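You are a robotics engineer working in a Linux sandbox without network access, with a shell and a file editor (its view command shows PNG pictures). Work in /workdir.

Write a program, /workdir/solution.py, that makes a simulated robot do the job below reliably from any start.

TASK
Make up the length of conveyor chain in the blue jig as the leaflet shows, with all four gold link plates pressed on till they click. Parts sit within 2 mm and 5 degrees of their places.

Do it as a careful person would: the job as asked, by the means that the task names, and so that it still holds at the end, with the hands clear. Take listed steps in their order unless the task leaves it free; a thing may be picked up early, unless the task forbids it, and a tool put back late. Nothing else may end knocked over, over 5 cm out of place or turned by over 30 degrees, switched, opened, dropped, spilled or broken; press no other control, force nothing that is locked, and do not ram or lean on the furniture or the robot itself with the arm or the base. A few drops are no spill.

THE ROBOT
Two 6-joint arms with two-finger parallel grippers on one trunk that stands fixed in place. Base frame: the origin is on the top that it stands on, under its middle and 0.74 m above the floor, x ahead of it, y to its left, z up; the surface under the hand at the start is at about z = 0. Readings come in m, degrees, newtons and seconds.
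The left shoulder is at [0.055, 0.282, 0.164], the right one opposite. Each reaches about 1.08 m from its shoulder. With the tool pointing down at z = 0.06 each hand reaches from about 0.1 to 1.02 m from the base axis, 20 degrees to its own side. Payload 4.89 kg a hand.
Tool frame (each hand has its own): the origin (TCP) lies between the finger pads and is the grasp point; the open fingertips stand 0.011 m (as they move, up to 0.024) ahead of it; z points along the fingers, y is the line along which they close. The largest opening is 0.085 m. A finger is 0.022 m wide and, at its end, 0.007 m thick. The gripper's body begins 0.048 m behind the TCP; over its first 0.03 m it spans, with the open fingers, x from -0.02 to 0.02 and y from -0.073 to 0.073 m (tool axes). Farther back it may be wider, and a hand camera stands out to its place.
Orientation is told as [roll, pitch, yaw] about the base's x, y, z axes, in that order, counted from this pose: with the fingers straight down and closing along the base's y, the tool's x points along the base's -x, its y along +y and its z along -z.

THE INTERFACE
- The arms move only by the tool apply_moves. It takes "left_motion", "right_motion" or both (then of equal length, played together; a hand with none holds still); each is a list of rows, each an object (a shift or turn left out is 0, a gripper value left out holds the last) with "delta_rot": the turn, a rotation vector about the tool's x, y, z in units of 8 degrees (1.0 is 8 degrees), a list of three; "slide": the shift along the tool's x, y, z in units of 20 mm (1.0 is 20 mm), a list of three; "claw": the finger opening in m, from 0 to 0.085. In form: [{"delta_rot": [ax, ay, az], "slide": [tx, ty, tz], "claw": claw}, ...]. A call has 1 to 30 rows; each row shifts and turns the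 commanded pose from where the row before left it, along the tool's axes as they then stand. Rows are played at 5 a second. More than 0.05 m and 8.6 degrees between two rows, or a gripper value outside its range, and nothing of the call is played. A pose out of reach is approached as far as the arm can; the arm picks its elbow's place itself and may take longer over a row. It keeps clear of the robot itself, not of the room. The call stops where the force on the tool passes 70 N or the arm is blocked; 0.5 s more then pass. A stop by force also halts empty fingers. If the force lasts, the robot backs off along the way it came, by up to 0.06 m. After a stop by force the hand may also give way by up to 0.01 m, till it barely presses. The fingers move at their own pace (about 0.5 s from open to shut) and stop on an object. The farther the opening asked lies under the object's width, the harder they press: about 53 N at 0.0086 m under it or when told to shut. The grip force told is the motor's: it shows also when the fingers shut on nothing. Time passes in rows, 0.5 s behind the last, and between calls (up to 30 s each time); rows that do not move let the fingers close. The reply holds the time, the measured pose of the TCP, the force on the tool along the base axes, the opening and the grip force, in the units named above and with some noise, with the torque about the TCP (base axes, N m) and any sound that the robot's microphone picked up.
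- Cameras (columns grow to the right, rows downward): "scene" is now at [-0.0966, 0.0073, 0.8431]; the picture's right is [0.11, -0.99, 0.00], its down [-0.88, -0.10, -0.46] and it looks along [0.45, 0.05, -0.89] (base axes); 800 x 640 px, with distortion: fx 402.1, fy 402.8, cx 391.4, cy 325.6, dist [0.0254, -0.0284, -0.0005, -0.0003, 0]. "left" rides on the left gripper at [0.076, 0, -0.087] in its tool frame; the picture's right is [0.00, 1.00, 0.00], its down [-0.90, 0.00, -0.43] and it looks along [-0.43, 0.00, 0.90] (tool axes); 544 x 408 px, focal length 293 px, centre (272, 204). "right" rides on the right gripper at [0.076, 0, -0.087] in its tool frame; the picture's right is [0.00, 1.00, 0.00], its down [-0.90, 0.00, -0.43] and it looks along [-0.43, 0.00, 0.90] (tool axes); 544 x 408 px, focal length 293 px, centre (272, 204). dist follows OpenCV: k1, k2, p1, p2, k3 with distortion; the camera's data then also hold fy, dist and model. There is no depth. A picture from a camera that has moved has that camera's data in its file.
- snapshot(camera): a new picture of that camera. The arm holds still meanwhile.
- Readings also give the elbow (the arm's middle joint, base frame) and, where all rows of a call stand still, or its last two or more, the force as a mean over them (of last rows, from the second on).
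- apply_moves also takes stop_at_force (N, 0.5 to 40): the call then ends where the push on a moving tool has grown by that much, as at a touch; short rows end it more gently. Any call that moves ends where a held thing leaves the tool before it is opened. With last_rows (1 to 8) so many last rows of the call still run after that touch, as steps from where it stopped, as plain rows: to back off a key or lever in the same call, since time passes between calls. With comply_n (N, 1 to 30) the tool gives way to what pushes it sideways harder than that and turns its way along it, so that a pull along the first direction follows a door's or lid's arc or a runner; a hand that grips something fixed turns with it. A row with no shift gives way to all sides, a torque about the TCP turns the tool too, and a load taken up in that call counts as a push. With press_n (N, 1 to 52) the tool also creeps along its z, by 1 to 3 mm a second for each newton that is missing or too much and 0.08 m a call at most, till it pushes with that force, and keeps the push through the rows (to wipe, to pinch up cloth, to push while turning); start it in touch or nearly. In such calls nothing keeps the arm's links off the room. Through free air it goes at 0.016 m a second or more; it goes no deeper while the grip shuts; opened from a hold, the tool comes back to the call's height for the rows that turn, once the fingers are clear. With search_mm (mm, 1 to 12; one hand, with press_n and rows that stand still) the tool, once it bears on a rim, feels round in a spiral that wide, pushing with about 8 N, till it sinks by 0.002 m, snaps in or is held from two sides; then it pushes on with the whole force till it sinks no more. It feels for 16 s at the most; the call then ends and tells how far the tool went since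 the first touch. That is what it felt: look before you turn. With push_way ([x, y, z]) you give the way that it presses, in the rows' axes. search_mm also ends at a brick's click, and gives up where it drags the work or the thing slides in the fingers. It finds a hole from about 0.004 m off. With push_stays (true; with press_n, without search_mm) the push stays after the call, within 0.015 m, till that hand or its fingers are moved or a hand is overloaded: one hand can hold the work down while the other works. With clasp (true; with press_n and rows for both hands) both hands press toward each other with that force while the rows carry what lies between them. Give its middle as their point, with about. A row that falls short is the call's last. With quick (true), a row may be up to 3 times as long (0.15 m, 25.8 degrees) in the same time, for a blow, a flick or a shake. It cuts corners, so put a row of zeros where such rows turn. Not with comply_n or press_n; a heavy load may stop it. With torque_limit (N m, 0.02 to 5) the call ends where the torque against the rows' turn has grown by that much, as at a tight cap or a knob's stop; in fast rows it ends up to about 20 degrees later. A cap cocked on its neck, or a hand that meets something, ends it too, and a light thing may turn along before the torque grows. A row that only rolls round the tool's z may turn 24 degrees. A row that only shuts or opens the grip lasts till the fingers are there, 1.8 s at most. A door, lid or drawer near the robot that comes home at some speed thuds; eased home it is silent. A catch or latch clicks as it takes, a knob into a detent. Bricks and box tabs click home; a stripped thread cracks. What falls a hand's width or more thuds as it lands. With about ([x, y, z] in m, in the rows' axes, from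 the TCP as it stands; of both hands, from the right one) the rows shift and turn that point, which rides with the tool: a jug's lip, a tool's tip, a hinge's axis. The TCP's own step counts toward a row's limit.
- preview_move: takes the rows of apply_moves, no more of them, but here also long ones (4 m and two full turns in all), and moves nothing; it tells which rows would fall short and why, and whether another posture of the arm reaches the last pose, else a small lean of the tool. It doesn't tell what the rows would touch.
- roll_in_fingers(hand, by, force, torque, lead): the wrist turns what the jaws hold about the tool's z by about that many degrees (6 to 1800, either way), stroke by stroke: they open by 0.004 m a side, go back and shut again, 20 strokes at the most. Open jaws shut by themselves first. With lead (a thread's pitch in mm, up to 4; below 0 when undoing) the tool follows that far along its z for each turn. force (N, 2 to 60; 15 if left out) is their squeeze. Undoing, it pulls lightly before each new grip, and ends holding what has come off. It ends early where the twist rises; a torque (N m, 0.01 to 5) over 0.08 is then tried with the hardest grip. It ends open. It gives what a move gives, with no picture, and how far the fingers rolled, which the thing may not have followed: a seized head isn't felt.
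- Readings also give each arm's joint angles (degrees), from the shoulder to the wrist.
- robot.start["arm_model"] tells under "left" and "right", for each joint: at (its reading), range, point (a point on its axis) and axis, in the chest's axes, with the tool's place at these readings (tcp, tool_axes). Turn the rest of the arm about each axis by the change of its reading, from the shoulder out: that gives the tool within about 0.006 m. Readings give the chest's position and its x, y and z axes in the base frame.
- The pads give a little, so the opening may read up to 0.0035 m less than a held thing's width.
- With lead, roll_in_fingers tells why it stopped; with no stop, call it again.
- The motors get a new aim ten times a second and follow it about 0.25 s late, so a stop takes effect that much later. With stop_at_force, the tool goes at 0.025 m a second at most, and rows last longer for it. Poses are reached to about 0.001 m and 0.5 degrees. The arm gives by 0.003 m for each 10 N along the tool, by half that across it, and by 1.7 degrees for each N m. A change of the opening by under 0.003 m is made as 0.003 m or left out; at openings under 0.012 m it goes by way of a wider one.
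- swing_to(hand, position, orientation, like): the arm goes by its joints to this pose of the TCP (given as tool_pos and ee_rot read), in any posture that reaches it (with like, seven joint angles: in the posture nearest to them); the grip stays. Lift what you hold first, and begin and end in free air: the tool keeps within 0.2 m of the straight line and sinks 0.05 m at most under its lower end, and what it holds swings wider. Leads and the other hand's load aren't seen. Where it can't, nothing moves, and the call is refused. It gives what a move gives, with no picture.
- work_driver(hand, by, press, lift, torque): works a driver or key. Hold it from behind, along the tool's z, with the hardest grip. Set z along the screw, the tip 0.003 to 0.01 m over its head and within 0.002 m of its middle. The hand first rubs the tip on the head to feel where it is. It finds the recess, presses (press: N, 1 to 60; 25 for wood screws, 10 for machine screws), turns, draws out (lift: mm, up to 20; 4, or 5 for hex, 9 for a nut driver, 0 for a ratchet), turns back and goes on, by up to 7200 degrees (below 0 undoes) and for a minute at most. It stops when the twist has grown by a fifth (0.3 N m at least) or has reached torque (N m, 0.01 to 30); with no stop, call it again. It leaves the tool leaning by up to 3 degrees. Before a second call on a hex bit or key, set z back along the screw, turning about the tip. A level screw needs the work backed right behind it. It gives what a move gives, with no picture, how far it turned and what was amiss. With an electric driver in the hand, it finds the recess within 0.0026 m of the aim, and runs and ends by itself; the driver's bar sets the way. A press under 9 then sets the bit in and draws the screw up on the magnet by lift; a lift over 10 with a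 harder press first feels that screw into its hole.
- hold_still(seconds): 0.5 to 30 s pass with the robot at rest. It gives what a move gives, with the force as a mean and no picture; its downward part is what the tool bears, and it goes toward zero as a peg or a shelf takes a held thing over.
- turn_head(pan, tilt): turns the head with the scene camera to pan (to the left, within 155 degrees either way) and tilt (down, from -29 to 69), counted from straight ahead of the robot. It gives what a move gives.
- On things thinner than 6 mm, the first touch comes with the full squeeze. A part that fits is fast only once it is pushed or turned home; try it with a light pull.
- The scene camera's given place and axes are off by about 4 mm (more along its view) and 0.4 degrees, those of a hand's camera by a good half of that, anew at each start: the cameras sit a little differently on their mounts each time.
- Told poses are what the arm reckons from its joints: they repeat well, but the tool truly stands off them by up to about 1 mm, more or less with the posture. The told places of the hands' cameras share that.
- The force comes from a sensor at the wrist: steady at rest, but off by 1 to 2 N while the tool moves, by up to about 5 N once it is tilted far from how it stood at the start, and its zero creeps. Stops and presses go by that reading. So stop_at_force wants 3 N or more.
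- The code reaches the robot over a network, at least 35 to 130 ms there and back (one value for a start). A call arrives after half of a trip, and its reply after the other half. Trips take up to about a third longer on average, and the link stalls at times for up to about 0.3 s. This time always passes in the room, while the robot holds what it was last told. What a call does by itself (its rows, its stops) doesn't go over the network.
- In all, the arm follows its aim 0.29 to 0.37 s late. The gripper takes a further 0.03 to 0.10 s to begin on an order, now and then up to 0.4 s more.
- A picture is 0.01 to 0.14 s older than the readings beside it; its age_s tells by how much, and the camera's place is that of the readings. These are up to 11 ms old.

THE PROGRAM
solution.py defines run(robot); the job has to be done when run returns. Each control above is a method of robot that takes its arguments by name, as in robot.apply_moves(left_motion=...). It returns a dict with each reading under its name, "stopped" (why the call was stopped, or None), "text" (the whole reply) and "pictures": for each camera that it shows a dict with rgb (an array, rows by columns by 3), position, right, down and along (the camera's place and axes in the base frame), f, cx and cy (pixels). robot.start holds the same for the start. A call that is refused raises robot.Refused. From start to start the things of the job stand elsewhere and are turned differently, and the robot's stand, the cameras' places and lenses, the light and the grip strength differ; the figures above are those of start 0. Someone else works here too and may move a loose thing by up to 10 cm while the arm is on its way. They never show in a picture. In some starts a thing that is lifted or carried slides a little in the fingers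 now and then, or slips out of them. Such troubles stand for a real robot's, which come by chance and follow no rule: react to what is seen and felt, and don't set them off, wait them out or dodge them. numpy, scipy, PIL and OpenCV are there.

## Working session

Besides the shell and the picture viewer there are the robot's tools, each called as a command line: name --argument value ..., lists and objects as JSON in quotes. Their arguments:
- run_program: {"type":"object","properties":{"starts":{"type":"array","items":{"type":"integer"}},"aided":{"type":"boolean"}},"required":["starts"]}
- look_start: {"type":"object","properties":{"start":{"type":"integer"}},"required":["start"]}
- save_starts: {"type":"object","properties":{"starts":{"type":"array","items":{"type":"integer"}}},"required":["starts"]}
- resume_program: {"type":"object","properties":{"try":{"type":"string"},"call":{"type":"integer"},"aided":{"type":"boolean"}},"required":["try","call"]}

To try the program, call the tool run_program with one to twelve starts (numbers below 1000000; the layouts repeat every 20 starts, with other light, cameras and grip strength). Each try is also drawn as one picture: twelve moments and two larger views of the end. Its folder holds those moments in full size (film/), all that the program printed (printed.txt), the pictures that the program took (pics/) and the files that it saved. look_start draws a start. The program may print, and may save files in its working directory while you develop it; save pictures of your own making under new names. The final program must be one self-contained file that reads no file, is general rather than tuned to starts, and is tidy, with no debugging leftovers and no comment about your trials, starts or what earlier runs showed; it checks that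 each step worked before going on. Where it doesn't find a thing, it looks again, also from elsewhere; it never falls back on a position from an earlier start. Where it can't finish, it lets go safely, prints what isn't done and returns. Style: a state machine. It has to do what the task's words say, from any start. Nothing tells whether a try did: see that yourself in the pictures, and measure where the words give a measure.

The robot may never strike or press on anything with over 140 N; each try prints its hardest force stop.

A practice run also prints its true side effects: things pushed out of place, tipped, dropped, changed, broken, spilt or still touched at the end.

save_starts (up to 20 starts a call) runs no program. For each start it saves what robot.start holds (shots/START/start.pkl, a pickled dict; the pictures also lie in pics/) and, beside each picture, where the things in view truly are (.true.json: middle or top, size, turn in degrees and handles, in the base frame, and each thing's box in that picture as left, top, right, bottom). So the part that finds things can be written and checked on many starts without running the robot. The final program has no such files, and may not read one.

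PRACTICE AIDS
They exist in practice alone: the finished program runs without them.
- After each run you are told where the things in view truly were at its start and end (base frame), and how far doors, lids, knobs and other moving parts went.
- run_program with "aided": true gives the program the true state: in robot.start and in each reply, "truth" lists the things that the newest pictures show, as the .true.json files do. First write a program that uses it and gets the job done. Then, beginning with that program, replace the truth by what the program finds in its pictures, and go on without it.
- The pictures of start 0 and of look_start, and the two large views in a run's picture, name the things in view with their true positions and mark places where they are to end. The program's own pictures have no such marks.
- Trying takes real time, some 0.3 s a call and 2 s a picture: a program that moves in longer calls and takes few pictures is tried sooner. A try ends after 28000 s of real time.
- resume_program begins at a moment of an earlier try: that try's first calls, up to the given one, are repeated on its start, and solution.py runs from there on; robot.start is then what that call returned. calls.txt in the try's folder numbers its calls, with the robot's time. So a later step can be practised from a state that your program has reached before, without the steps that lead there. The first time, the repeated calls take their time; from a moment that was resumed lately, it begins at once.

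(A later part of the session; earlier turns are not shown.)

```bash
cd /workdir; cat src/70_job.py
```

```text
# ---------------------------------------------------------------------------------- the job

SETBACKS_PER_PART = 14
TRIES_PER_GRIP = 3
PRESS_LIMIT = 52
WIDE_OPEN = 0.085
WIDE_SEARCH = 0.08
SCAN_SPOTS = ((0.25, -0.35), (0.5, -0.3), (0.3, 0.0), (0.5, 0.3), (0.25, 0.35))
MATERIAL = {"carrier link": "steel", "pin link": "steel", "roller link": "black", "link plate": "gold"}


class Job:
    """The state machine: each state is a method that returns the next state, or None at the end.
    A state that meets trouble raises a Setback, which leads to `recover`."""

    def __init__(self, robot):
        self.robot = robot
        self.cell = Cell(robot)
        self.seats = seats_in_order()
        self.seat = self.seats[0]
        self.arm = self.cell.arms[0]
        self.jig = self.table = None
        self.scanned = self.wrong_way_up = False
        self.leads, self.hunches, self.known, self.misses, self.eyes, self.fumbles = [], [], [], [], [], []
        self.lead = self.sight = self.part = self.plan = self.held = self.goal = self.let_go_at = None
        self.tries = 0

    def run(self):
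        state = self.rise
        while state:
            if state.__name__ in ("locate", "survey"):  # DBG
                print(f"[{self.arm.reply['time']}] {state.__name__} {self.seat}")  # DBG
            try:
                state = state()
            except (Setback, self.robot.Refused) as trouble:
                print(f"{self.seat}: {trouble}")
                self.seat.setbacks += 1
                beyond = self.seat.setbacks - SETBACKS_PER_PART
                state = self.recover if beyond < 3 else self.let_go if beyond == 3 else None
        missing = [str(seat) for seat in self.seats if not seat.filled]
        print("Not done: " + ", ".join(missing) if missing else "The chain is made up, with all four plates clicked on.")

    # helpers

    @property
    def floor(self):
        """The table's height as the arm in use reckons it."""
        return self.arm.jig[2, 3]

    @property
    def spent(self):
        return self.seat.setbacks >= SETBACKS_PER_PART

    @property
    def assembly(self):
        """The jig with the parts that are in it."""
        return Group([(JIG, np.eye(4))] + [(SHAPES[seat.kind], seat.pose(np.eye(4))) for seat in self.seats if seat.filled])

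    def holding(self):
        return self.held is not None and self.arm.squeeze > 10 and self.arm.opening > 0.004

    def miss(self, why, weight=0.5):
        """A setback that counts against the lead in hand."""
        self.misses.append((self.lead.spot, weight))
        return Setback(why)

    def hover(self, spot, height, arms):
        """Bring one of these hands over the spot, by preference to a side that it has not looked from."""
        options = []
        for arm, turn, lean in product(arms, range(-135, 136, 45), (0, -15, 15, -30, 30)):
            pose = tool_pose((*spot, 0.015), arm.heading(spot) + turn, lean) @ frame((-0.025, 0, 0.015 - height))
            stale = sum(near((pose @ arm.mount)[:3, 3], eye, 0.09) for eye in self.eyes)
            options.append((abs(lean) / 30 + 2 * stale + self.cell.effort(arm, [pose]), arm, pose))
        for _, self.arm, pose in sorted(options, key=lambda option: option[0])[:12]:
            if self.cell.travel(self.arm, pose, claw=WIDE_OPEN):
                return True
        return False

    def look_at_lead(self, arms):
        if not self.hover(self.lead.spot, 0.11, arms):
            raise self.miss("no hand has room to look there")
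        view = self.arm.look([(self.assembly, self.arm.jig)])
        self.eyes.append(view.eye)
        return view

    def go_over_seat(self, hold):
        """Bring the hand over the seat, whichever way round has room, for this pose of it on the part."""
        arm, seat = self.arm, self.seat
        for self.goal in sorted(seat.poses(arm.jig), key=lambda pose: self.cell.effort(arm, [pose @ hold])):
            if self.cell.travel(arm, shifted(self.goal @ hold, dz=CARRY - seat.z), [self.goal @ hold]):
                return
        raise Setback("the hand has no room over the jig")

    def jig_in(self, view, part):
        """The jig's pose as this view shows it round the seat, with the part in front of it."""
        jig, around = self.arm.jig, frame(self.seat.pose(self.arm.jig)[:3, 3])
        view.screens.append((SHAPES[self.seat.kind], part))
        fit = view.fit(self.assembly, jig, (1.5, 1.5, 0.7, 0.3, 0.3, 0.3), around, (3, 2, 1.5, 1.5))
        dbg("seat", view, self.assembly, fit)  # DBG
        print("  seat off", untwist(inverse(self.goal) @ fit.pose @ inverse(jig) @ self.goal))  # DBG
        view.screens.pop()
        return fit.pose if fit.score > FAIR else jig

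    def clear_off(self):
        self.arm.go(at_height(self.arm.aim, max(self.arm.aim[2, 3], HOVER + 0.012)), pace=0.02)

    # getting ready

    def rise(self):
        for self.arm in self.cell.arms:
            self.arm.go(at_height(self.arm.aim, max(self.arm.aim[2, 3], 0.34)), within=0.008)
        return self.survey

    def survey(self):
        """See with the scene camera where things lie; a part that was let go is looked for first."""
        self.robot.turn_head(pan=0, tilt=66)
        self.cell.park_both()
        self.table = TableMap(View(self.robot.snapshot(camera="scene")["pictures"]["scene"]), self.cell.spheres())
        self.cell.solids, self.scanned = self.table.solids(), False
        if self.jig is None:
            fit = find_jig(self.table)
            if fit.score < SURE:
                return self.scan
            self.jig = fit.pose
        self.leads, self.hunches = self.table.leads(self.jig), []
        if self.let_go_at is not None:
            kind = self.seat.kind
            self.hunches = [Lead(lead.spot, kind, -2 if MATERIAL[lead.kind] == MATERIAL[kind] else -0.5) for lead in self.leads
                            if near(lead.spot, self.let_go_at, 0.2) and not any(near(lead.spot, spot, 0.015) for spot in self.known)]
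            self.hunches.append(Lead(self.let_go_at, kind, -1.5, WIDE_SEARCH))
        print([(l.kind[:3], *np.round(l.spot * 1000).astype(int).tolist(), l.doubt) for l in self.leads + self.hunches])  # DBG
        return self.calibrate

    def scan(self):
        """Look over the table with the hand cameras, for what the scene camera has not shown."""
        self.scanned = True
        tables = [TableMap(self.arm.look(), self.cell.spheres())
                  for spot in SCAN_SPOTS if self.hover(np.array(spot), 0.33, self.cell.arms)]
        if self.jig is None:
            fit = best_of(find_jig(table) for table in tables)
            if fit.score < FAIR:
                raise Setback("the jig is not to be seen")
            self.jig = fit.pose
            return self.survey
        self.hunches += [Lead(lead.spot, lead.kind, lead.doubt + 1) for table in tables for lead in table.leads(self.jig)]
        self.hunches += [Lead(carry(self.jig, (x, 0.014, 0))[:2], self.seat.kind, 1.5, WIDE_SEARCH) for x in (-0.13, 0, 0.13)]
        print([(l.kind[:3], *np.round(l.spot * 1000).astype(int).tolist(), l.doubt) for l in self.leads + self.hunches])  # DBG
        return self.choose

    def calibrate(self):
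        for self.arm in self.cell.arms[::-1]:
            if self.arm.jig is None:
                calibrate(self.cell, self.arm, self.jig)
        return self.choose

    # finding a part and taking it

    def choose(self):
        self.seat = next((seat for seat in self.seats if not seat.filled), self.seats[-1])
        if self.seat.filled:
            return self.finish
        kind, home = self.seat.kind, self.seat.pose(self.jig)[:2, 3]

        def doubt(lead):
            missed = sum(weight for spot, weight in self.misses if near(spot, lead.spot, 0.03))
            return lead.doubt + (lead.kind != kind) + missed + np.linalg.norm(lead.spot - home)

        leads = [lead for lead in self.leads + self.hunches if MATERIAL[lead.kind] == MATERIAL[kind]]
        self.lead = min(leads, key=doubt, default=None)
        if not self.scanned and (self.lead is None or doubt(self.lead) > 2):
            return self.scan
        if self.lead is None:
            raise Setback("no such part is to be seen")
        return self.locate

    def locate(self):
        self.sight = self.look_at_lead(self.cell.arms)
        fit = find_flat(self.sight, self.seat.kind, self.lead, self.floor)
        dbg("locate", self.sight, SHAPES[self.seat.kind], fit)  # DBG
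        self.part = fit.pose
        return self.approach if fit.score > CLEAR else self.search

    def search(self):
        """Look from a second side, for a part that may have tumbled or come to rest on something."""
        arm, kind, lead = self.arm, self.seat.kind, self.lead
        views = [self.sight, self.look_at_lead([arm])]
        seats = [seat for seat in self.seats if seat.kind == kind and not seat.filled]
        hunches = [self.part] + [seat.pose(arm.jig) for seat in seats if near(seat.pose(arm.jig)[:2, 3], lead.spot, lead.radius)]
        by_the_jig = (np.abs(carry(inverse(arm.jig), (*lead.spot, 0))[:2]) < np.add((0.16, 0.03), lead.radius)).all()
        fit = find_anyhow(views, kind, lead, self.floor, (0, 0.016, 0.032, 0.046)[:4 if by_the_jig else 2], hunches)
        dump(self, views, hunches, by_the_jig, fit)  # DBG
        for view in views:  # DBG
            dbg("search", view, shape_of(kind, fit.pose), fit)  # DBG
        if fit.score < FAIR:
            raise self.miss("it does not lie where it seemed to", 1)
        self.part = fit.pose
        for seat in seats:
            if seat.holds(self.part, arm.jig) and not self.wrong_way_up:
                self.seat = seat
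                return self.return_to_plate if kind == "link plate" else self.tick_off
        return self.approach

    def approach(self):
        kind = self.seat.kind
        planner = Planner(self.cell, self.table, self.assembly, self.arm.jig, self.seat, self.part, self.fumbles)
        for self.plan in planner.to_overturn() if self.wrong_way_up else planner.to_seat():
            self.arm, grasp = self.plan.arm, self.part @ self.plan.grip.hold
            if self.cell.travel(self.arm, over(self.arm, grasp), [grasp], claw=WIDE_OPEN):
                break
        else:
            self.fumbles = []
            raise self.miss("no hand has room to take it")
        self.fumbles.append(grasp)
        print(f"  grip {self.plan.cost:.1f}", self.arm.hand, round(self.plan.grip.width, 4), round(180 - tilt_of(grasp)), None if self.plan.landing is None else (self.plan.landing[:3, 3], round(tilt_of(self.plan.landing)), round(180 - tilt_of(self.plan.landing @ self.plan.grip.hold))))  # DBG
        view, shape = self.arm.look([(self.assembly, self.arm.jig)]), shape_of(kind, self.part)
        slack = LYING_FLAT if tilt_of(self.part) < 1.5 else (3, 3, 0.5, 0.7, 0.7, 3)
        fit = best_of(view.fit(shape, guess, slack) for guess in [self.part, *sweep([view], shape, [self.part], 0.006, 2)])
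        dbg("approach", view, shape, fit, self.part)  # DBG
        if fit.score < FAIR:
            raise self.miss("it is no longer where it was")
        self.part = fit.pose
        return self.pick

    def pick(self):
        arm, grip, kind = self.arm, self.plan.grip, self.seat.kind
        grasp = self.part @ grip.hold
        start, way = arm.aim[2, 3] - grasp[2, 3], way_up(grasp)
        arm.grip(self.plan.opening)
        if arm.lower(grasp, (start - 0.008, start - 0.016, 0.004), way=way):
            raise self.miss("the fingers met something on the way down")
        if kind == "link plate":
            arm.lower(grasp, [-0.0025 if self.part[2, 3] < REST_TOP + 0.003 else 0.0008], pace=0.001, touch=4, way=way)
        else:
            arm.lower(grasp, [0], pace=0.002, way=way)
        arm.grip(0)
        print("  gripped", arm.opening, arm.squeeze, untwist(inverse(grasp) @ arm.pose))  # DBG
        if abs(arm.opening + 0.001 - grip.width) > 0.004:
            raise self.miss("the fingers did not get hold of it")
        self.held, self.let_go_at, self.tries = inverse(grip.hold), None, 0
        self.leads = [lead for lead in self.leads if lead is not self.lead and not near(lead.spot, self.part[:2, 3], 0.025)]
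        self.known, self.hunches, self.eyes, self.fumbles = [lead.spot for lead in self.leads], [], [], []
        lowest = carry(self.part, TUMBLED_SHAPES[kind].sharp[:, :3])[:, 2].min()
        lift = max(CARRY - lowest, 0.02, 0 if self.plan.landing is None else SWING_HEIGHT - grasp[2, 3])
        arm.go(shifted(arm.aim, dz=lift), pace=0.02)
        return self.bring if self.plan.landing is None else self.set_down

    def set_down(self):
        arm, landing = self.arm, self.plan.landing
        tool = landing @ inverse(self.held)
        if not self.cell.travel(arm, at_height(tool, SWING_HEIGHT), [tool]):
            raise Setback("there is no room to set it down")
        arm.go(shifted(tool, dz=0.045))
        if not arm.lower(tool, [0.012]):
            arm.lower(tool, [-0.012], pace=0.002, touch=4)
        print("  landed", untwist(inverse(tool) @ arm.pose), arm.force)  # DBG
        self.held, self.let_go_at = None, landing[:2, 3]
        self.wrong_way_up &= tilt_of(landing) < 90
        arm.grip(self.plan.opening)
        arm.go(at_height(arm.aim, 0.12), pace=0.02)
        self.lead = Lead(landing[:2, 3], self.seat.kind)
        self.seat.setbacks += 1
        return self.finish if self.spent else self.locate

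    # putting it in its seat

    def bring(self):
        self.go_over_seat(inverse(self.held))
        return self.align

    def align(self):
        """Measure the part in the fingers and the jig under it in one picture."""
        view = self.arm.look()
        fit = find_in_hand(view, self.seat.kind, self.plan.grip, self.held)
        dbg("held", view, SHAPES[self.seat.kind], fit, view.tool @ self.held)  # DBG
        if fit.score < FAIR:
            raise Setback("it is not to be made out in the fingers")
        self.held = inverse(view.tool) @ fit.pose
        self.goal = self.jig_in(view, fit.pose) @ inverse(self.arm.jig) @ self.goal
        return self.insert

    def insert(self):
        arm, seat = self.arm, self.seat
        home, clicks = self.goal @ inverse(self.held), arm.clicks
        pocket = MATERIAL[seat.kind] == "steel"
        mouth, near_enough = (0.007, 0.002) if pocket else (JIG_TOP + PIN_HEIGHT - seat.z, 0.004)
        arm.go(shifted(home, dz=CARRY - seat.z))
        if arm.lower(home, (mouth + 0.009, mouth + 0.006, mouth + 0.003)):
            raise Setback("it met something on the way down")
        off = untwist(inverse(self.goal) @ arm.pose @ self.held)  # DBG
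        arm.sink(home[2, 3] - 0.002, touch=10)
        print("  mouth", off[[0, 1, 3, 4, 5]], "down", untwist(inverse(self.goal) @ arm.pose @ self.held)[:3], arm.force)  # DBG
        if arm.pose[2, 3] - home[2, 3] > near_enough and arm.clicks == clicks:
            arm.search()
            arm.sink(home[2, 3] - 0.003, touch=6)
            print("  search", untwist(inverse(self.goal) @ arm.pose @ self.held), arm.force)  # DBG
        seat.filled = seat.kind == "link plate" and arm.clicks > clicks
        if not seat.filled and (arm.pose[2, 3] - home[2, 3] > near_enough or not self.holding()):
            raise Setback("it did not go in")
        self.held, self.let_go_at = None, self.goal[:2, 3]
        arm.grip(self.plan.opening)
        if seat.kind == "link plate" and not seat.filled:
            arm.go(shifted(arm.aim, dz=0.014))
            return self.press
        self.clear_off()
        return self.tick_off if seat.filled else self.check

    def check(self):
        arm, seat = self.arm, self.seat
        arm.grip(WIDE_OPEN)
        view = arm.look()
        jig = self.jig_in(view, self.goal)
        view.screens.append((self.assembly, jig))
        fit = view.fit(SHAPES[seat.kind], seat.pose(jig), (1, 1, 1, 1, 1, 2))
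        dbg("placed", view, SHAPES[seat.kind], fit, seat.pose(jig))  # DBG
        if fit.score < FAIR or not seat.holds(fit.pose, jig):
            raise Setback("it does not sit right")
        return self.tick_off

    def return_to_plate(self):
        self.go_over_seat(PRESSING_HOLD)
        return self.press

    def press(self):
        """Push the plate home with the fingertips, which pass on either side of the pins. A plate clicks
        on only one way up, and its faces look alike: one that stays silent is to be turned over."""
        arm, seat, clicks = self.arm, self.seat, self.arm.clicks
        top = max((self.goal @ PRESSING_HOLD @ turn for turn in (np.eye(4), HALF_TURN)),
                  key=lambda pose: pose[:3, 0] @ arm.aim[:3, 0])
        arm.go(at_height(top, arm.aim[2, 3]), claw=0.012)
        arm.lower(top, (0.009, 0.006, -0.004), pace=0.002)
        print("  touched", untwist(inverse(top) @ arm.pose), arm.force)  # DBG
        while arm.clicks == clicks and arm.force[2] < PRESS_LIMIT and top[2, 3] - arm.aim[2, 3] < 0.028:
            if arm.move(shifted(arm.aim, dz=-0.003), pace=0.002):
                break
        print("  pressed", [arm.clicks], untwist(inverse(top) @ arm.pose), arm.force, arm.opening, (arm.pose[2, 3] - arm.aim[2, 3]) / MM)  # DBG
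        seat.filled = arm.clicks > clicks
        self.wrong_way_up = not seat.filled
        arm.move(shifted(top, dz=0.003))
        arm.grip(0.018)
        self.clear_off()
        if not seat.filled:
            raise Setback("it has not clicked")
        return self.tick_off

    def tick_off(self):
        self.seat.filled, self.let_go_at = True, None
        self.hunches, self.misses, self.eyes = [], [], []
        return self.choose

    # troubles and endings

    def recover(self):
        """Get the hand into free air, then carry on from wherever things stand."""
        arm = self.arm
        arm.play([{}])
        if self.holding():
            arm.go(shifted(arm.aim, dz=max(CARRY - (arm.aim @ self.held)[2, 3], 0)), pace=0.01)
            self.tries += 1
            return self.bring if self.plan.landing is None and self.tries < TRIES_PER_GRIP and not self.spent else self.put_aside
        if self.held is not None:
            self.held, self.let_go_at = None, arm.pose[:2, 3]
            print("LOST at", arm.pose[:3, 3] / MM, arm.reply["time"])  # DBG
        if arm.aim[2, 3] < HOVER + 0.01:
            arm.grip(min(arm.opening + 0.008 * (arm.squeeze > 10), WIDE_OPEN))
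            self.clear_off()
        if self.seat.filled:
            self.let_go_at = None
        return self.finish if self.spent else self.survey

    def put_aside(self):
        """Choose a free spot for the part in the fingers; each further try takes another."""
        arm, here = self.arm, self.lead.spot
        rest = resting(self.seat.kind, UP if self.plan.landing is None else self.plan.landing[2, :3])
        spots = [spot for spot in self.table.free_spots() if self.plan.landing is None or not near(spot, self.plan.landing[:2, 3], 0.05)]
        landing = landing_for(self.cell, arm, arm.aim, inverse(self.held), rest, spots, self.table.clutter(here))
        self.plan.landing = frame((*here, self.floor)) @ rest if landing is None else landing
        return self.set_down

    def let_go(self):
        """The last resort: put whatever is held down on what lies under it, and draw back."""
        if self.holding():
            self.arm.move(at_height(self.arm.aim, 0.0), pace=0.005, stop_at_force=4)
            self.held = None
            self.arm.grip(self.plan.opening)
        self.clear_off()
        return None

    def finish(self):
        self.cell.park_both()
        return None


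def run(robot):
    import contextlib  # DBG
    with open("log.txt", "w") as log, contextlib.redirect_stdout(log):  # DBG
        Job(robot).run()  # DBG
    print("".join(l[:100].rstrip() + "\n" for l in open("log.txt") if not l.startswith(("  ", "[", "calib")))[-600:]); return  # DBG
    Job(robot).run()
```

```bash
cd /workdir; cat src/10_geometry.py src/20_vision.py
```

```text
"""Make up a length of conveyor chain in the blue jig, as the leaflet shows.

Order of work: carrier links into pockets 1 and 3, pin links into pockets 2 and 4, five roller
links over the pins, then four link plates, each pressed on till it clicks.

The scene camera finds things roughly. The hand cameras, calibrated on the jig, measure them by
fitting edge models: where a part lies, how it sits in the fingers, and whether it is home.
Lengths are in metres and angles in degrees. Poses are 4 x 4 matrices in the base frame.
"""
import re
from dataclasses import dataclass
from functools import cache, cached_property
from itertools import chain, islice, product

import cv2
import numpy as np
from scipy.optimize import least_squares
from scipy.spatial.transform import Rotation

MM = 1e-3
PITCH = 31.75 * MM
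JIG_TOP = 12 * MM
PLATE_THICK = 4 * MM
PIN_HEIGHT = 40 * MM
ROLLER_HEIGHT = 28.55 * MM
REST_TOP = 14 * MM
THICKNESS = {"roller link": ROLLER_HEIGHT, "link plate": PLATE_THICK}


# ---------------------------------------------------------------------------------- poses

def frame(position=(0, 0, 0), rpy=(0, 0, 0)):
    pose = np.eye(4)
    pose[:3, :3] = Rotation.from_euler("xyz", rpy, degrees=True).as_matrix()
    pose[:3, 3] = position
    return pose


def twist(step):
    """Pose from a shift (mm) and a rotation vector (degrees)."""
    pose = np.eye(4)
    pose[:3, :3] = Rotation.from_rotvec(step[3:6], degrees=True).as_matrix()
    pose[:3, 3] = np.asarray(step[:3]) * MM
    return pose


def untwist(pose):
    return np.r_[pose[:3, 3] / MM, Rotation.from_matrix(pose[:3, :3]).as_rotvec(degrees=True)]


def inverse(pose):
    back = np.eye(4)
    back[:3, :3] = pose[:3, :3].T
    back[:3, 3] = -pose[:3, :3].T @ pose[:3, 3]
    return back


def carry(pose, points):
    return np.asarray(points) @ pose[:3, :3].T + pose[:3, 3]


def shifted(pose, dx=0.0, dy=0.0, dz=0.0):
    return frame((dx, dy, dz)) @ pose


def at_height(pose, z):
    return shifted(pose, dz=z - pose[2, 3])


def yaw_of(pose):
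    return np.degrees(np.arctan2(pose[1, 0], pose[0, 0]))


def tilt_of(pose):
    return np.degrees(np.arccos(np.clip(pose[2, 2], -1, 1)))


def alike(pose, other, distance, angle):
    gap = untwist(inverse(other) @ pose)
    return np.linalg.norm(gap[:3]) * MM < distance and np.linalg.norm(gap[3:]) < angle


def near(point, other, distance):
    return np.linalg.norm(np.subtract(point, other)) < distance


def unit(vectors):
    return vectors / np.maximum(np.linalg.norm(vectors, axis=-1, keepdims=True), 1e-12)


FINGERS_DOWN = frame(rpy=(0, 180, 0))
HALF_TURN = frame(rpy=(0, 0, 180))


def tool_pose(position, yaw=0.0, pitch=0.0):
    return frame(position, (0, pitch, yaw)) @ FINGERS_DOWN


# ---------------------------------------------------------------------------------- shapes

def circle(x, y, radius, start=0, end=360):
    angles = np.radians(np.linspace(start, end, 33))
    return np.c_[x + radius * np.cos(angles), y + radius * np.sin(angles)]


def rectangle(x0, x1, y0, y1):
    return np.array([(x0, y0), (x1, y0), (x1, y1), (x0, y1), (x0, y0)], float)


def link_outline(fork=False):
    """Outline of a chain plate (mm): x runs through both pins, a carrier's fork points to +y."""
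    lobe = circle(15.875, 0, 12.5, -116, 116)
    waist = [(8.6, 10.55), (6.5, 10.07)]
    prong = [(10, 11.05), (10, 22), (24, 40.1), (24, 58.1), (19, 58.1), (0, 39.3)]
    half = np.vstack([np.array(waist[::-1]) * (1, -1), lobe, prong if fork else waist])
    return np.vstack([half, half[::-1] * (-1, 1), half[:1]])


def trace(outline, z, spacing=2.0):
    """Evenly spaced points and their tangents along a polyline at the height z (all mm)."""
    outline = np.asarray(outline, float)
    run = np.r_[0, np.cumsum(np.linalg.norm(np.diff(outline, axis=0), axis=1))]
    count = max(2, round(run[-1] / spacing))
    stops = (np.arange(count) + 0.5) * run[-1] / count

    def along(s):
        return np.c_[np.interp(s, run, outline[:, 0]), np.interp(s, run, outline[:, 1]),
                     np.full(count, float(z))]

    return np.hstack([along(stops) * MM, unit(along(stops + 0.4) - along(stops - 0.4))])


class Prism:
    """An outline drawn up from z0 to z1 (mm), for telling what it hides."""
    CELLS = 5

    def __init__(self, outline, z0, z1):
        self.low = np.r_[outline.min(0), z0 + 0.1]
        self.high = np.r_[outline.max(0), z1 - 0.1]
        corners = np.round((outline - self.low[:2]) * self.CELLS).astype(np.int32) + 2
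        inside = np.zeros(corners.max(0)[::-1] + 3, np.uint8)
        cv2.fillPoly(inside, [corners], 1)
        self.inside = cv2.erode(inside, np.ones((3, 3), np.uint8)) > 0

    def covers(self, spots):
        cells = np.round((spots[..., :2] - self.low[:2]) * self.CELLS).astype(int) + 2
        cells = np.clip(cells, 0, np.array(self.inside.shape[::-1]) - 1)
        return self.inside[cells[..., 1], cells[..., 0]]

    def hides(self, points, eye):
        rays = eye - points
        rays[np.abs(rays) < 1e-9] = 1e-9
        a, b = (self.low - points) / rays, (self.high - points) / rays
        enter = np.maximum(np.minimum(a, b).max(1), 0.006)
        leave = np.minimum(np.maximum(a, b).min(1), 1.0)
        hidden = enter < leave
        steps = np.linspace(enter[hidden], leave[hidden], 10).T[..., None]
        hidden[hidden] = self.covers(points[hidden, None] + steps * rays[hidden, None]).any(1)
        return hidden


class Shape:
    """A rigid thing as sharp edges, upright rods (x, y, radius, z0, z1 in mm) and solid prisms."""

    def __init__(self, edges=(), rods=(), prisms=()):
        self.sharp = np.vstack(edges) if edges else np.zeros((0, 6))
        self.rods = rods
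        self.prisms = list(prisms) + [Prism(circle(x, y, r), z0, z1) for x, y, r, z0, z1 in rods]

    def edges(self, eye):
        """Points and tangents of the sharp edges and of the rods' flanks as seen from the eye."""
        found = [self.sharp]
        for x, y, radius, z0, z1 in self.rods:
            away = eye[:2] / MM - (x, y)
            if np.hypot(*away) < 0.25 * abs(eye[2] / MM - z1):
                continue
            z = np.arange(z0 + 3, z1 - 1, 3.0)
            spread = np.arccos(min(1.0, radius / np.hypot(*away)))
            for angle in np.arctan2(away[1], away[0]) + np.array([-spread, spread]):
                flank = np.tile([x + radius * np.cos(angle), y + radius * np.sin(angle)], (len(z), 1))
                found.append(np.c_[flank * MM, z * MM, np.tile([0, 0, 1], (len(z), 1))])
        found = np.vstack(found)
        return found[:, :3], found[:, 3:]

    def hides(self, points, eye):
        hidden = np.zeros(len(points), bool)
        for prism in self.prisms:
            hidden |= prism.hides(points / MM, eye / MM)
        return hidden

    def heights(self, points):
        """The height of the shape's top straight over or under each point; far down where it has none."""
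        return np.max([np.where(prism.covers(points / MM), prism.high[2] * MM, -1.0) for prism in self.prisms], axis=0)


class Group:
    """Several shapes, each with its pose, taken as one rigid thing."""

    def __init__(self, members):
        self.members = [(shape, pose, inverse(pose)) for shape, pose in members]

    def edges(self, eye):
        points, tangents = [], []
        for shape, pose, back in self.members:
            own_points, own_tangents = shape.edges(carry(back, eye))
            points.append(carry(pose, own_points))
            tangents.append(own_tangents @ pose[:3, :3].T)
        return np.vstack(points), np.vstack(tangents)

    def hides(self, points, eye):
        return np.any([shape.hides(carry(back, points), carry(back, eye)) for shape, _, back in self.members], axis=0)

    def heights(self, points):
        return np.max([shape.heights(carry(back, points)) + pose[2, 3] for shape, pose, back in self.members], axis=0)


def pin_link_shape(fork, faces=(4,)):
    outline = link_outline(fork)
    pins = (-15.875, 15.875)
    return Shape([trace(outline, z) for z in faces] + [trace(circle(x, 0, 3.8), 40, 1.5) for x in pins],
                 [(x, 0, 4.76, 4, 39.2) for x in pins], [Prism(outline, 0, 4)])


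def roller_link_shape():
    outline, top = link_outline(), ROLLER_HEIGHT / MM
    holes = [trace(circle(x, 0, 5.3), z, 1.5) for x in (-15.875, 15.875) for z in (0, top)]
    return Shape([trace(outline, z) for z in (0, 4.5, top - 4.5, top)] + holes, (),
                 [Prism(outline, 0, 4.5), Prism(outline, top - 4.5, top)]
                 + [Prism(circle(x, 0, 9.5), 4.5, top - 4.5) for x in (-15.875, 15.875)])


def link_plate_shape(faces=(4,)):
    outline = link_outline()
    holes = [trace(circle(x, 0, 5.17), z, 1.5) for x in (-15.875, 15.875) for z in faces]
    return Shape([trace(outline, z) for z in faces] + holes, (), [Prism(outline, 0, 4)])


def jig_shape():
    """The jig's frame lies on the table under the chain's middle; x runs along the chain, from
    pocket 1 to pocket 4, and y points to the side where the forks stick out."""
    base = rectangle(-185, 185, -40, 68)
    rails = [rectangle(-155.4, 155.4, -19.1, -13.5)]
    rails += [rectangle(a, b, 13.5, 19.1) for a, b in ((-155.4, -106.5), (-84, 20.5), (43, 155.4))]
    edges = [trace(base, 11.1, 6)]
    edges += [trace([(a[0], y), (b[0], y)], 18.9, 6)
              for (a, b, *_), y in zip(rails, (-19.1, 19.1, 19.1, 19.1))]
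    for side in (-1, 1):
        edges += [trace(circle(side * 174, y, 5), 12.3) for y in (-29, 57)]
        edges += [trace(circle(side * 142.875, 0, 11.1), 16, 3), trace(circle(side * 142.875, 0, 3.8), 52.1)]
        edges += [trace([(x, -10), (x, 10)], 15.5) for x in np.arange(-2, 3) * 63.5 + side * 2.93]
    posts = [Prism(circle(x, 0, 5.2), 16, 51) for x in (-142.875, 142.875)]
    return Shape(edges, (), [Prism(base, 0, 11.5), *posts, *(Prism(rail, 12, 18.6) for rail in rails)])


def fingertip_reach(opening):
    """How far the fingertips stand ahead of the TCP; they swing on an arc as they close."""
    return np.interp(opening, (0, 0.015, 0.03, 0.04, 0.05, 0.06, 0.07, 0.085),
                     (0.024, 0.0243, 0.0235, 0.0224, 0.0208, 0.0187, 0.016, 0.0109))


def finger_shape(opening):
    """What the gripper hides from its own camera, in the tool frame."""
    half, tip = opening / 2 / MM - 0.7, fingertip_reach(opening) / MM + 0.7
    boxes = [(12.2, half, half + 10, tip - 40, tip), (10, half, half + 18, tip - 45, tip - 4),
             (18, half, 80, tip - 70, tip - 33), (21, min(half, 10), 80, -90, -45)]
    return Shape(prisms=[Prism(rectangle(-x, x, side * y0, side * y1), z0, z1)
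                         for x, y0, y1, z0, z1 in boxes for side in (-1, 1)])


SHAPES = {"carrier link": pin_link_shape(True), "pin link": pin_link_shape(False),
          "roller link": roller_link_shape(), "link plate": link_plate_shape()}
TUMBLED_SHAPES = {"carrier link": pin_link_shape(True, (0, 4)), "pin link": pin_link_shape(False, (0, 4)),
                  "roller link": roller_link_shape(), "link plate": link_plate_shape((0, 4))}
JIG = jig_shape()


# ---------------------------------------------------------------------------------- vision

GAMMA = 2.2
NUDGE = 0.01
LAYER = 6 * MM


def as_shown(light):
    return 255 * np.maximum(light, 0) ** (1 / GAMMA)


@dataclass
class Fit:
    pose: np.ndarray
    score: float
    count: int


class View:
    """One picture with its camera; `screens` lists (shape, pose) of things that block the sight."""

    def __init__(self, picture, screens=()):
        u, _, vt = np.linalg.svd(np.array([picture[k] for k in ("right", "down", "along")]).T)
        self.pose = frame(picture["position"])
        self.pose[:3, :3] = u @ vt
        self.tool = None
        self.focal = np.array([picture["f"], picture.get("fy", picture["f"])])
        self.centre = np.array([picture["cx"], picture["cy"]]) - 0.5
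        self.dist = np.array(picture.get("dist", np.zeros(5)), float)
        self.screens = list(screens)
        self.light = cv2.GaussianBlur((picture["rgb"].astype(np.float32) / 255) ** GAMMA, (0, 0), 0.7)
        self.image = as_shown(self.light)
        self.size = np.array(self.image.shape[1::-1])
        grain = np.median(np.linalg.norm(np.diff(self.image, axis=1), axis=2))
        self.faint = 1.5 + 2.0 * grain

    @property
    def eye(self):
        return self.pose[:3, 3]

    def project(self, points):
        local = carry(inverse(self.pose), points)
        depth = np.maximum(local[..., 2], 0.01)
        x, y = local[..., 0] / depth, local[..., 1] / depth
        k1, k2, p1, p2, k3 = self.dist
        r = np.minimum(x * x + y * y, 2.2)
        gain = 1 + r * (k1 + r * (k2 + r * k3))
        bent = np.stack([x * gain + 2 * p1 * x * y + p2 * (r + 2 * x * x),
                         y * gain + 2 * p2 * x * y + p1 * (r + 2 * y * y)], -1)
        return bent * self.focal + self.centre

    def dropped(self, points, z):
        """Where the sight lines through the points meet the level z."""
        rays = points - self.eye
        return self.eye + rays * ((z - self.eye[2]) / np.minimum(rays[..., 2:], -1e-6))

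    def sample(self, pixels):
        pixels = pixels.astype(np.float32)
        return cv2.remap(self.light, pixels[..., 0], pixels[..., 1], cv2.INTER_CUBIC,
                         borderMode=cv2.BORDER_REPLICATE)

    def shows(self, points, screens=()):
        pixels = self.project(points)
        seen = ((pixels > 3) & (pixels < self.size - 4)).all(1)
        for shape, pose in [*screens, *self.screens]:
            back = inverse(pose)
            seen[seen] = ~shape.hides(carry(back, points[seen]), carry(back, self.eye))
        return seen

    def outline(self, shape, pose):
        """The shape's edges that this camera can see: points and tangents in the shape's frame."""
        points, tangents = shape.edges(carry(inverse(pose), self.eye))
        seen = self.shows(carry(pose, points), [(shape, pose)])
        return points[seen], tangents[seen]

    def edges_near(self, pose, points, tangents, reach):
        """For each edge point: its pixel, its normal, and the offset and strength of the colour
        step that is found along that normal."""
        pixels = self.project(carry(pose, points))
        normals = unit(self.project(carry(pose, points + 0.1 * MM * tangents)) - pixels)[:, ::-1] * (1, -1)
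        offsets = np.arange(-reach - 1, reach + 1.01, 0.25)
        profile = self.sample(pixels[:, None] + normals[:, None] * offsets[:, None])
        step = np.linalg.norm(profile[:, 4:] - profile[:, :-4], axis=2)
        before, here, after = step[:, :-2], step[:, 1:-1], step[:, 2:]
        offsets = offsets[3:-3]
        shown = as_shown(profile)
        peaks = np.linalg.norm(shown[:, 5:-1] - shown[:, 1:-5], axis=2) * ((here > before) & (here >= after))
        merit = np.minimum(peaks, 3 * self.faint) * (1 + 0.002 * peaks) * np.exp(-(offsets / reach) ** 2)
        best = np.arange(len(points)), merit.argmax(1)
        bend = np.minimum(before[best] - 2 * here[best] + after[best], -1e-9)
        fine = 0.125 * np.clip((before[best] - after[best]) / bend, -1, 1)
        return pixels, normals, offsets[best[1]] + fine, peaks[best]

    def judge(self, shape, pose):
        """The share of the shape's visible edges that the picture bears out."""
        points, tangents = self.outline(shape, pose)
        if len(points) < 20:
            return Fit(pose, 0.0, len(points))
        _, _, offsets, strength = self.edges_near(pose, points, tangents, 1.5)
        borne = np.clip(strength / self.faint - 0.7, 0, 1) * np.exp(-(offsets / 0.9) ** 2)
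        return Fit(pose, float(borne.mean()), len(points))

    def pulls(self, shape, pose, nudged, reach):
        """How far each visible edge point lies off the picture's edge, how much that is to be
        trusted, and how fast it moves toward it as the pose is nudged."""
        points, tangents = self.outline(shape, pose)
        if len(points) < 20:
            return np.zeros(0), np.zeros(0), np.zeros((0, 6))
        pixels, normals, offsets, strength = self.edges_near(pose, points, tangents, reach)
        slopes = [((self.project(carry(other, points)) - pixels) * normals).sum(1) / NUDGE for other in nudged]
        return offsets, np.clip(strength / self.faint - 0.7, 0, 1), np.stack(slopes, 1)

    def fit(self, shape, guess, slack, about=None, reaches=(5, 3, 2, 1.5), also=()):
        """Pull the shape onto the edges of this picture, and of the views in `also`. `slack` is how
        far the pose may be expected to differ from the guess, in mm and degrees along and about the
        axes of the frame `about`, which are the base's axes at the guess unless given."""
        about = frame(guess[:3, 3]) if about is None else about
        local = inverse(about) @ guess
        views, step, slack = [self, *also], np.zeros(6), np.asarray(slack, float)
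        for reach in reaches:
            pose, *nudged = (about @ twist(step + nudge) @ local for nudge in NUDGE * np.eye(7, 6, -1))
            offsets, trust, slopes = map(np.concatenate, zip(*(view.pulls(shape, pose, nudged, reach) for view in views)))
            change = np.zeros(6)
            for scale in reach * np.array([1.0, 0.6, 0.4, 0.3, 0.25]):
                weight = trust / (1 + ((offsets - slopes @ change) / scale) ** 2) ** 2
                change = np.linalg.solve(slopes.T @ (slopes * weight[:, None]) + np.diag(slack ** -2),
                                         slopes.T @ (weight * offsets) - step / slack ** 2)
            step += change
        return min((view.judge(shape, about @ twist(step) @ local) for view in views), key=lambda fit: fit.score)

    @cached_property
    def fresh_edges(self):
        """The picture's edges, but for those of the screens, as complex numbers of twice their angle."""
        gy, gx = np.gradient(self.image, axis=(0, 1))
        edges = ((gx + 1j * gy) ** 2).sum(2)
        edges *= np.tanh(np.sqrt(np.abs(edges)) / (1.7 * self.faint)) ** 2 / np.maximum(np.abs(edges), 1e-6)
        known = np.zeros(edges.shape, np.uint8)
        for shape, pose in self.screens:
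            points, tangents = self.outline(shape, pose)
            strokes = [self.project(carry(pose, points + reach * tangents)) for reach in (-2 * MM, 2 * MM)]
            cv2.polylines(known, np.stack(strokes, 1).round().astype(np.int32), False, 1, 3)
        return (np.dstack([edges.real, edges.imag]) * (known == 0)[..., None]).astype(np.float32)

    def matcher(self, shape, middle, reach, cell):
        """A function that tells how well a pose matches as it slides over the table by up to `reach`
        cells. The picture's edges are laid flat at several levels, and each point is matched at its own."""
        span = int(np.linalg.norm(shape.sharp[:, :3], axis=1).max() * 2 / cell) + 8
        x, y = np.meshgrid(*(centre + np.arange(-reach - span, reach + span + 1) * cell for centre in middle[:2]))
        edges = cv2.GaussianBlur(self.fresh_edges, (0, 0), 0.8 * cell * self.focal[0] / np.linalg.norm(middle - self.eye))

        @cache
        def windows(level):
            pixels = self.project(np.dstack([x, y, np.full_like(x, level)])).astype(np.float32)
            flat = cv2.remap(edges, pixels, None, cv2.INTER_LINEAR).view(np.complex64)[..., 0]
            return np.lib.stride_tricks.sliding_window_view(flat, (2 * reach + 1,) * 2)

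        def match(pose):
            eye = carry(inverse(pose), self.eye)
            points, tangents = (part[::round(cell / MM)] for part in shape.edges(eye))
            seen = ~shape.hides(points, eye)
            spots, ahead = carry(pose, points[seen]), carry(pose, points[seen] + MM * tangents[seen])
            weights = -(unit(self.project(ahead) - self.project(spots)) @ (1, -1j)).astype(np.complex64) ** 2
            levels = np.round(spots[:, 2] / LAYER) * LAYER
            cells = np.round((self.dropped(spots, levels[:, None]) - middle)[:, :2] / cell).astype(int) + span
            columns, rows = np.clip(cells, 0, 2 * span).T
            return sum(np.tensordot(weights[at], windows(level)[rows[at], columns[at]], 1).real
                       for level in np.unique(levels) for at in [levels == level]) / (len(spots) + 10 * MM / cell)

        return match


def distinct(poses, distance, angle, keep):
    """The first so many of the poses that are not alike."""
    kept = []
    for pose in poses:
        if len(kept) == keep:
            break
        if not any(alike(pose, other, distance, angle) for other in kept):
            kept.append(pose)
    return kept


def sweep(views, shape, guesses, radius, keep, cell=MM):
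    """Slide each guess over the table by up to `radius`; return the poses that match the views best."""
    reach, found = int(radius / cell), []
    matchers = [view.matcher(shape, guesses[0][:3, 3], reach, cell) for view in views]
    for guess in guesses:
        match = sum(matcher(guess) for matcher in matchers)
        for _ in range(2):
            _, value, _, (column, row) = cv2.minMaxLoc(match)
            found.append((value, shifted(guess, (column - reach) * cell, (row - reach) * cell)))
            cv2.circle(match, (column, row), round(6 * MM / cell), -1.0, -1)
    found.sort(key=lambda item: -item[0])
    return distinct((pose for _, pose in found), 4 * cell, 12 * cell / MM, keep)
```

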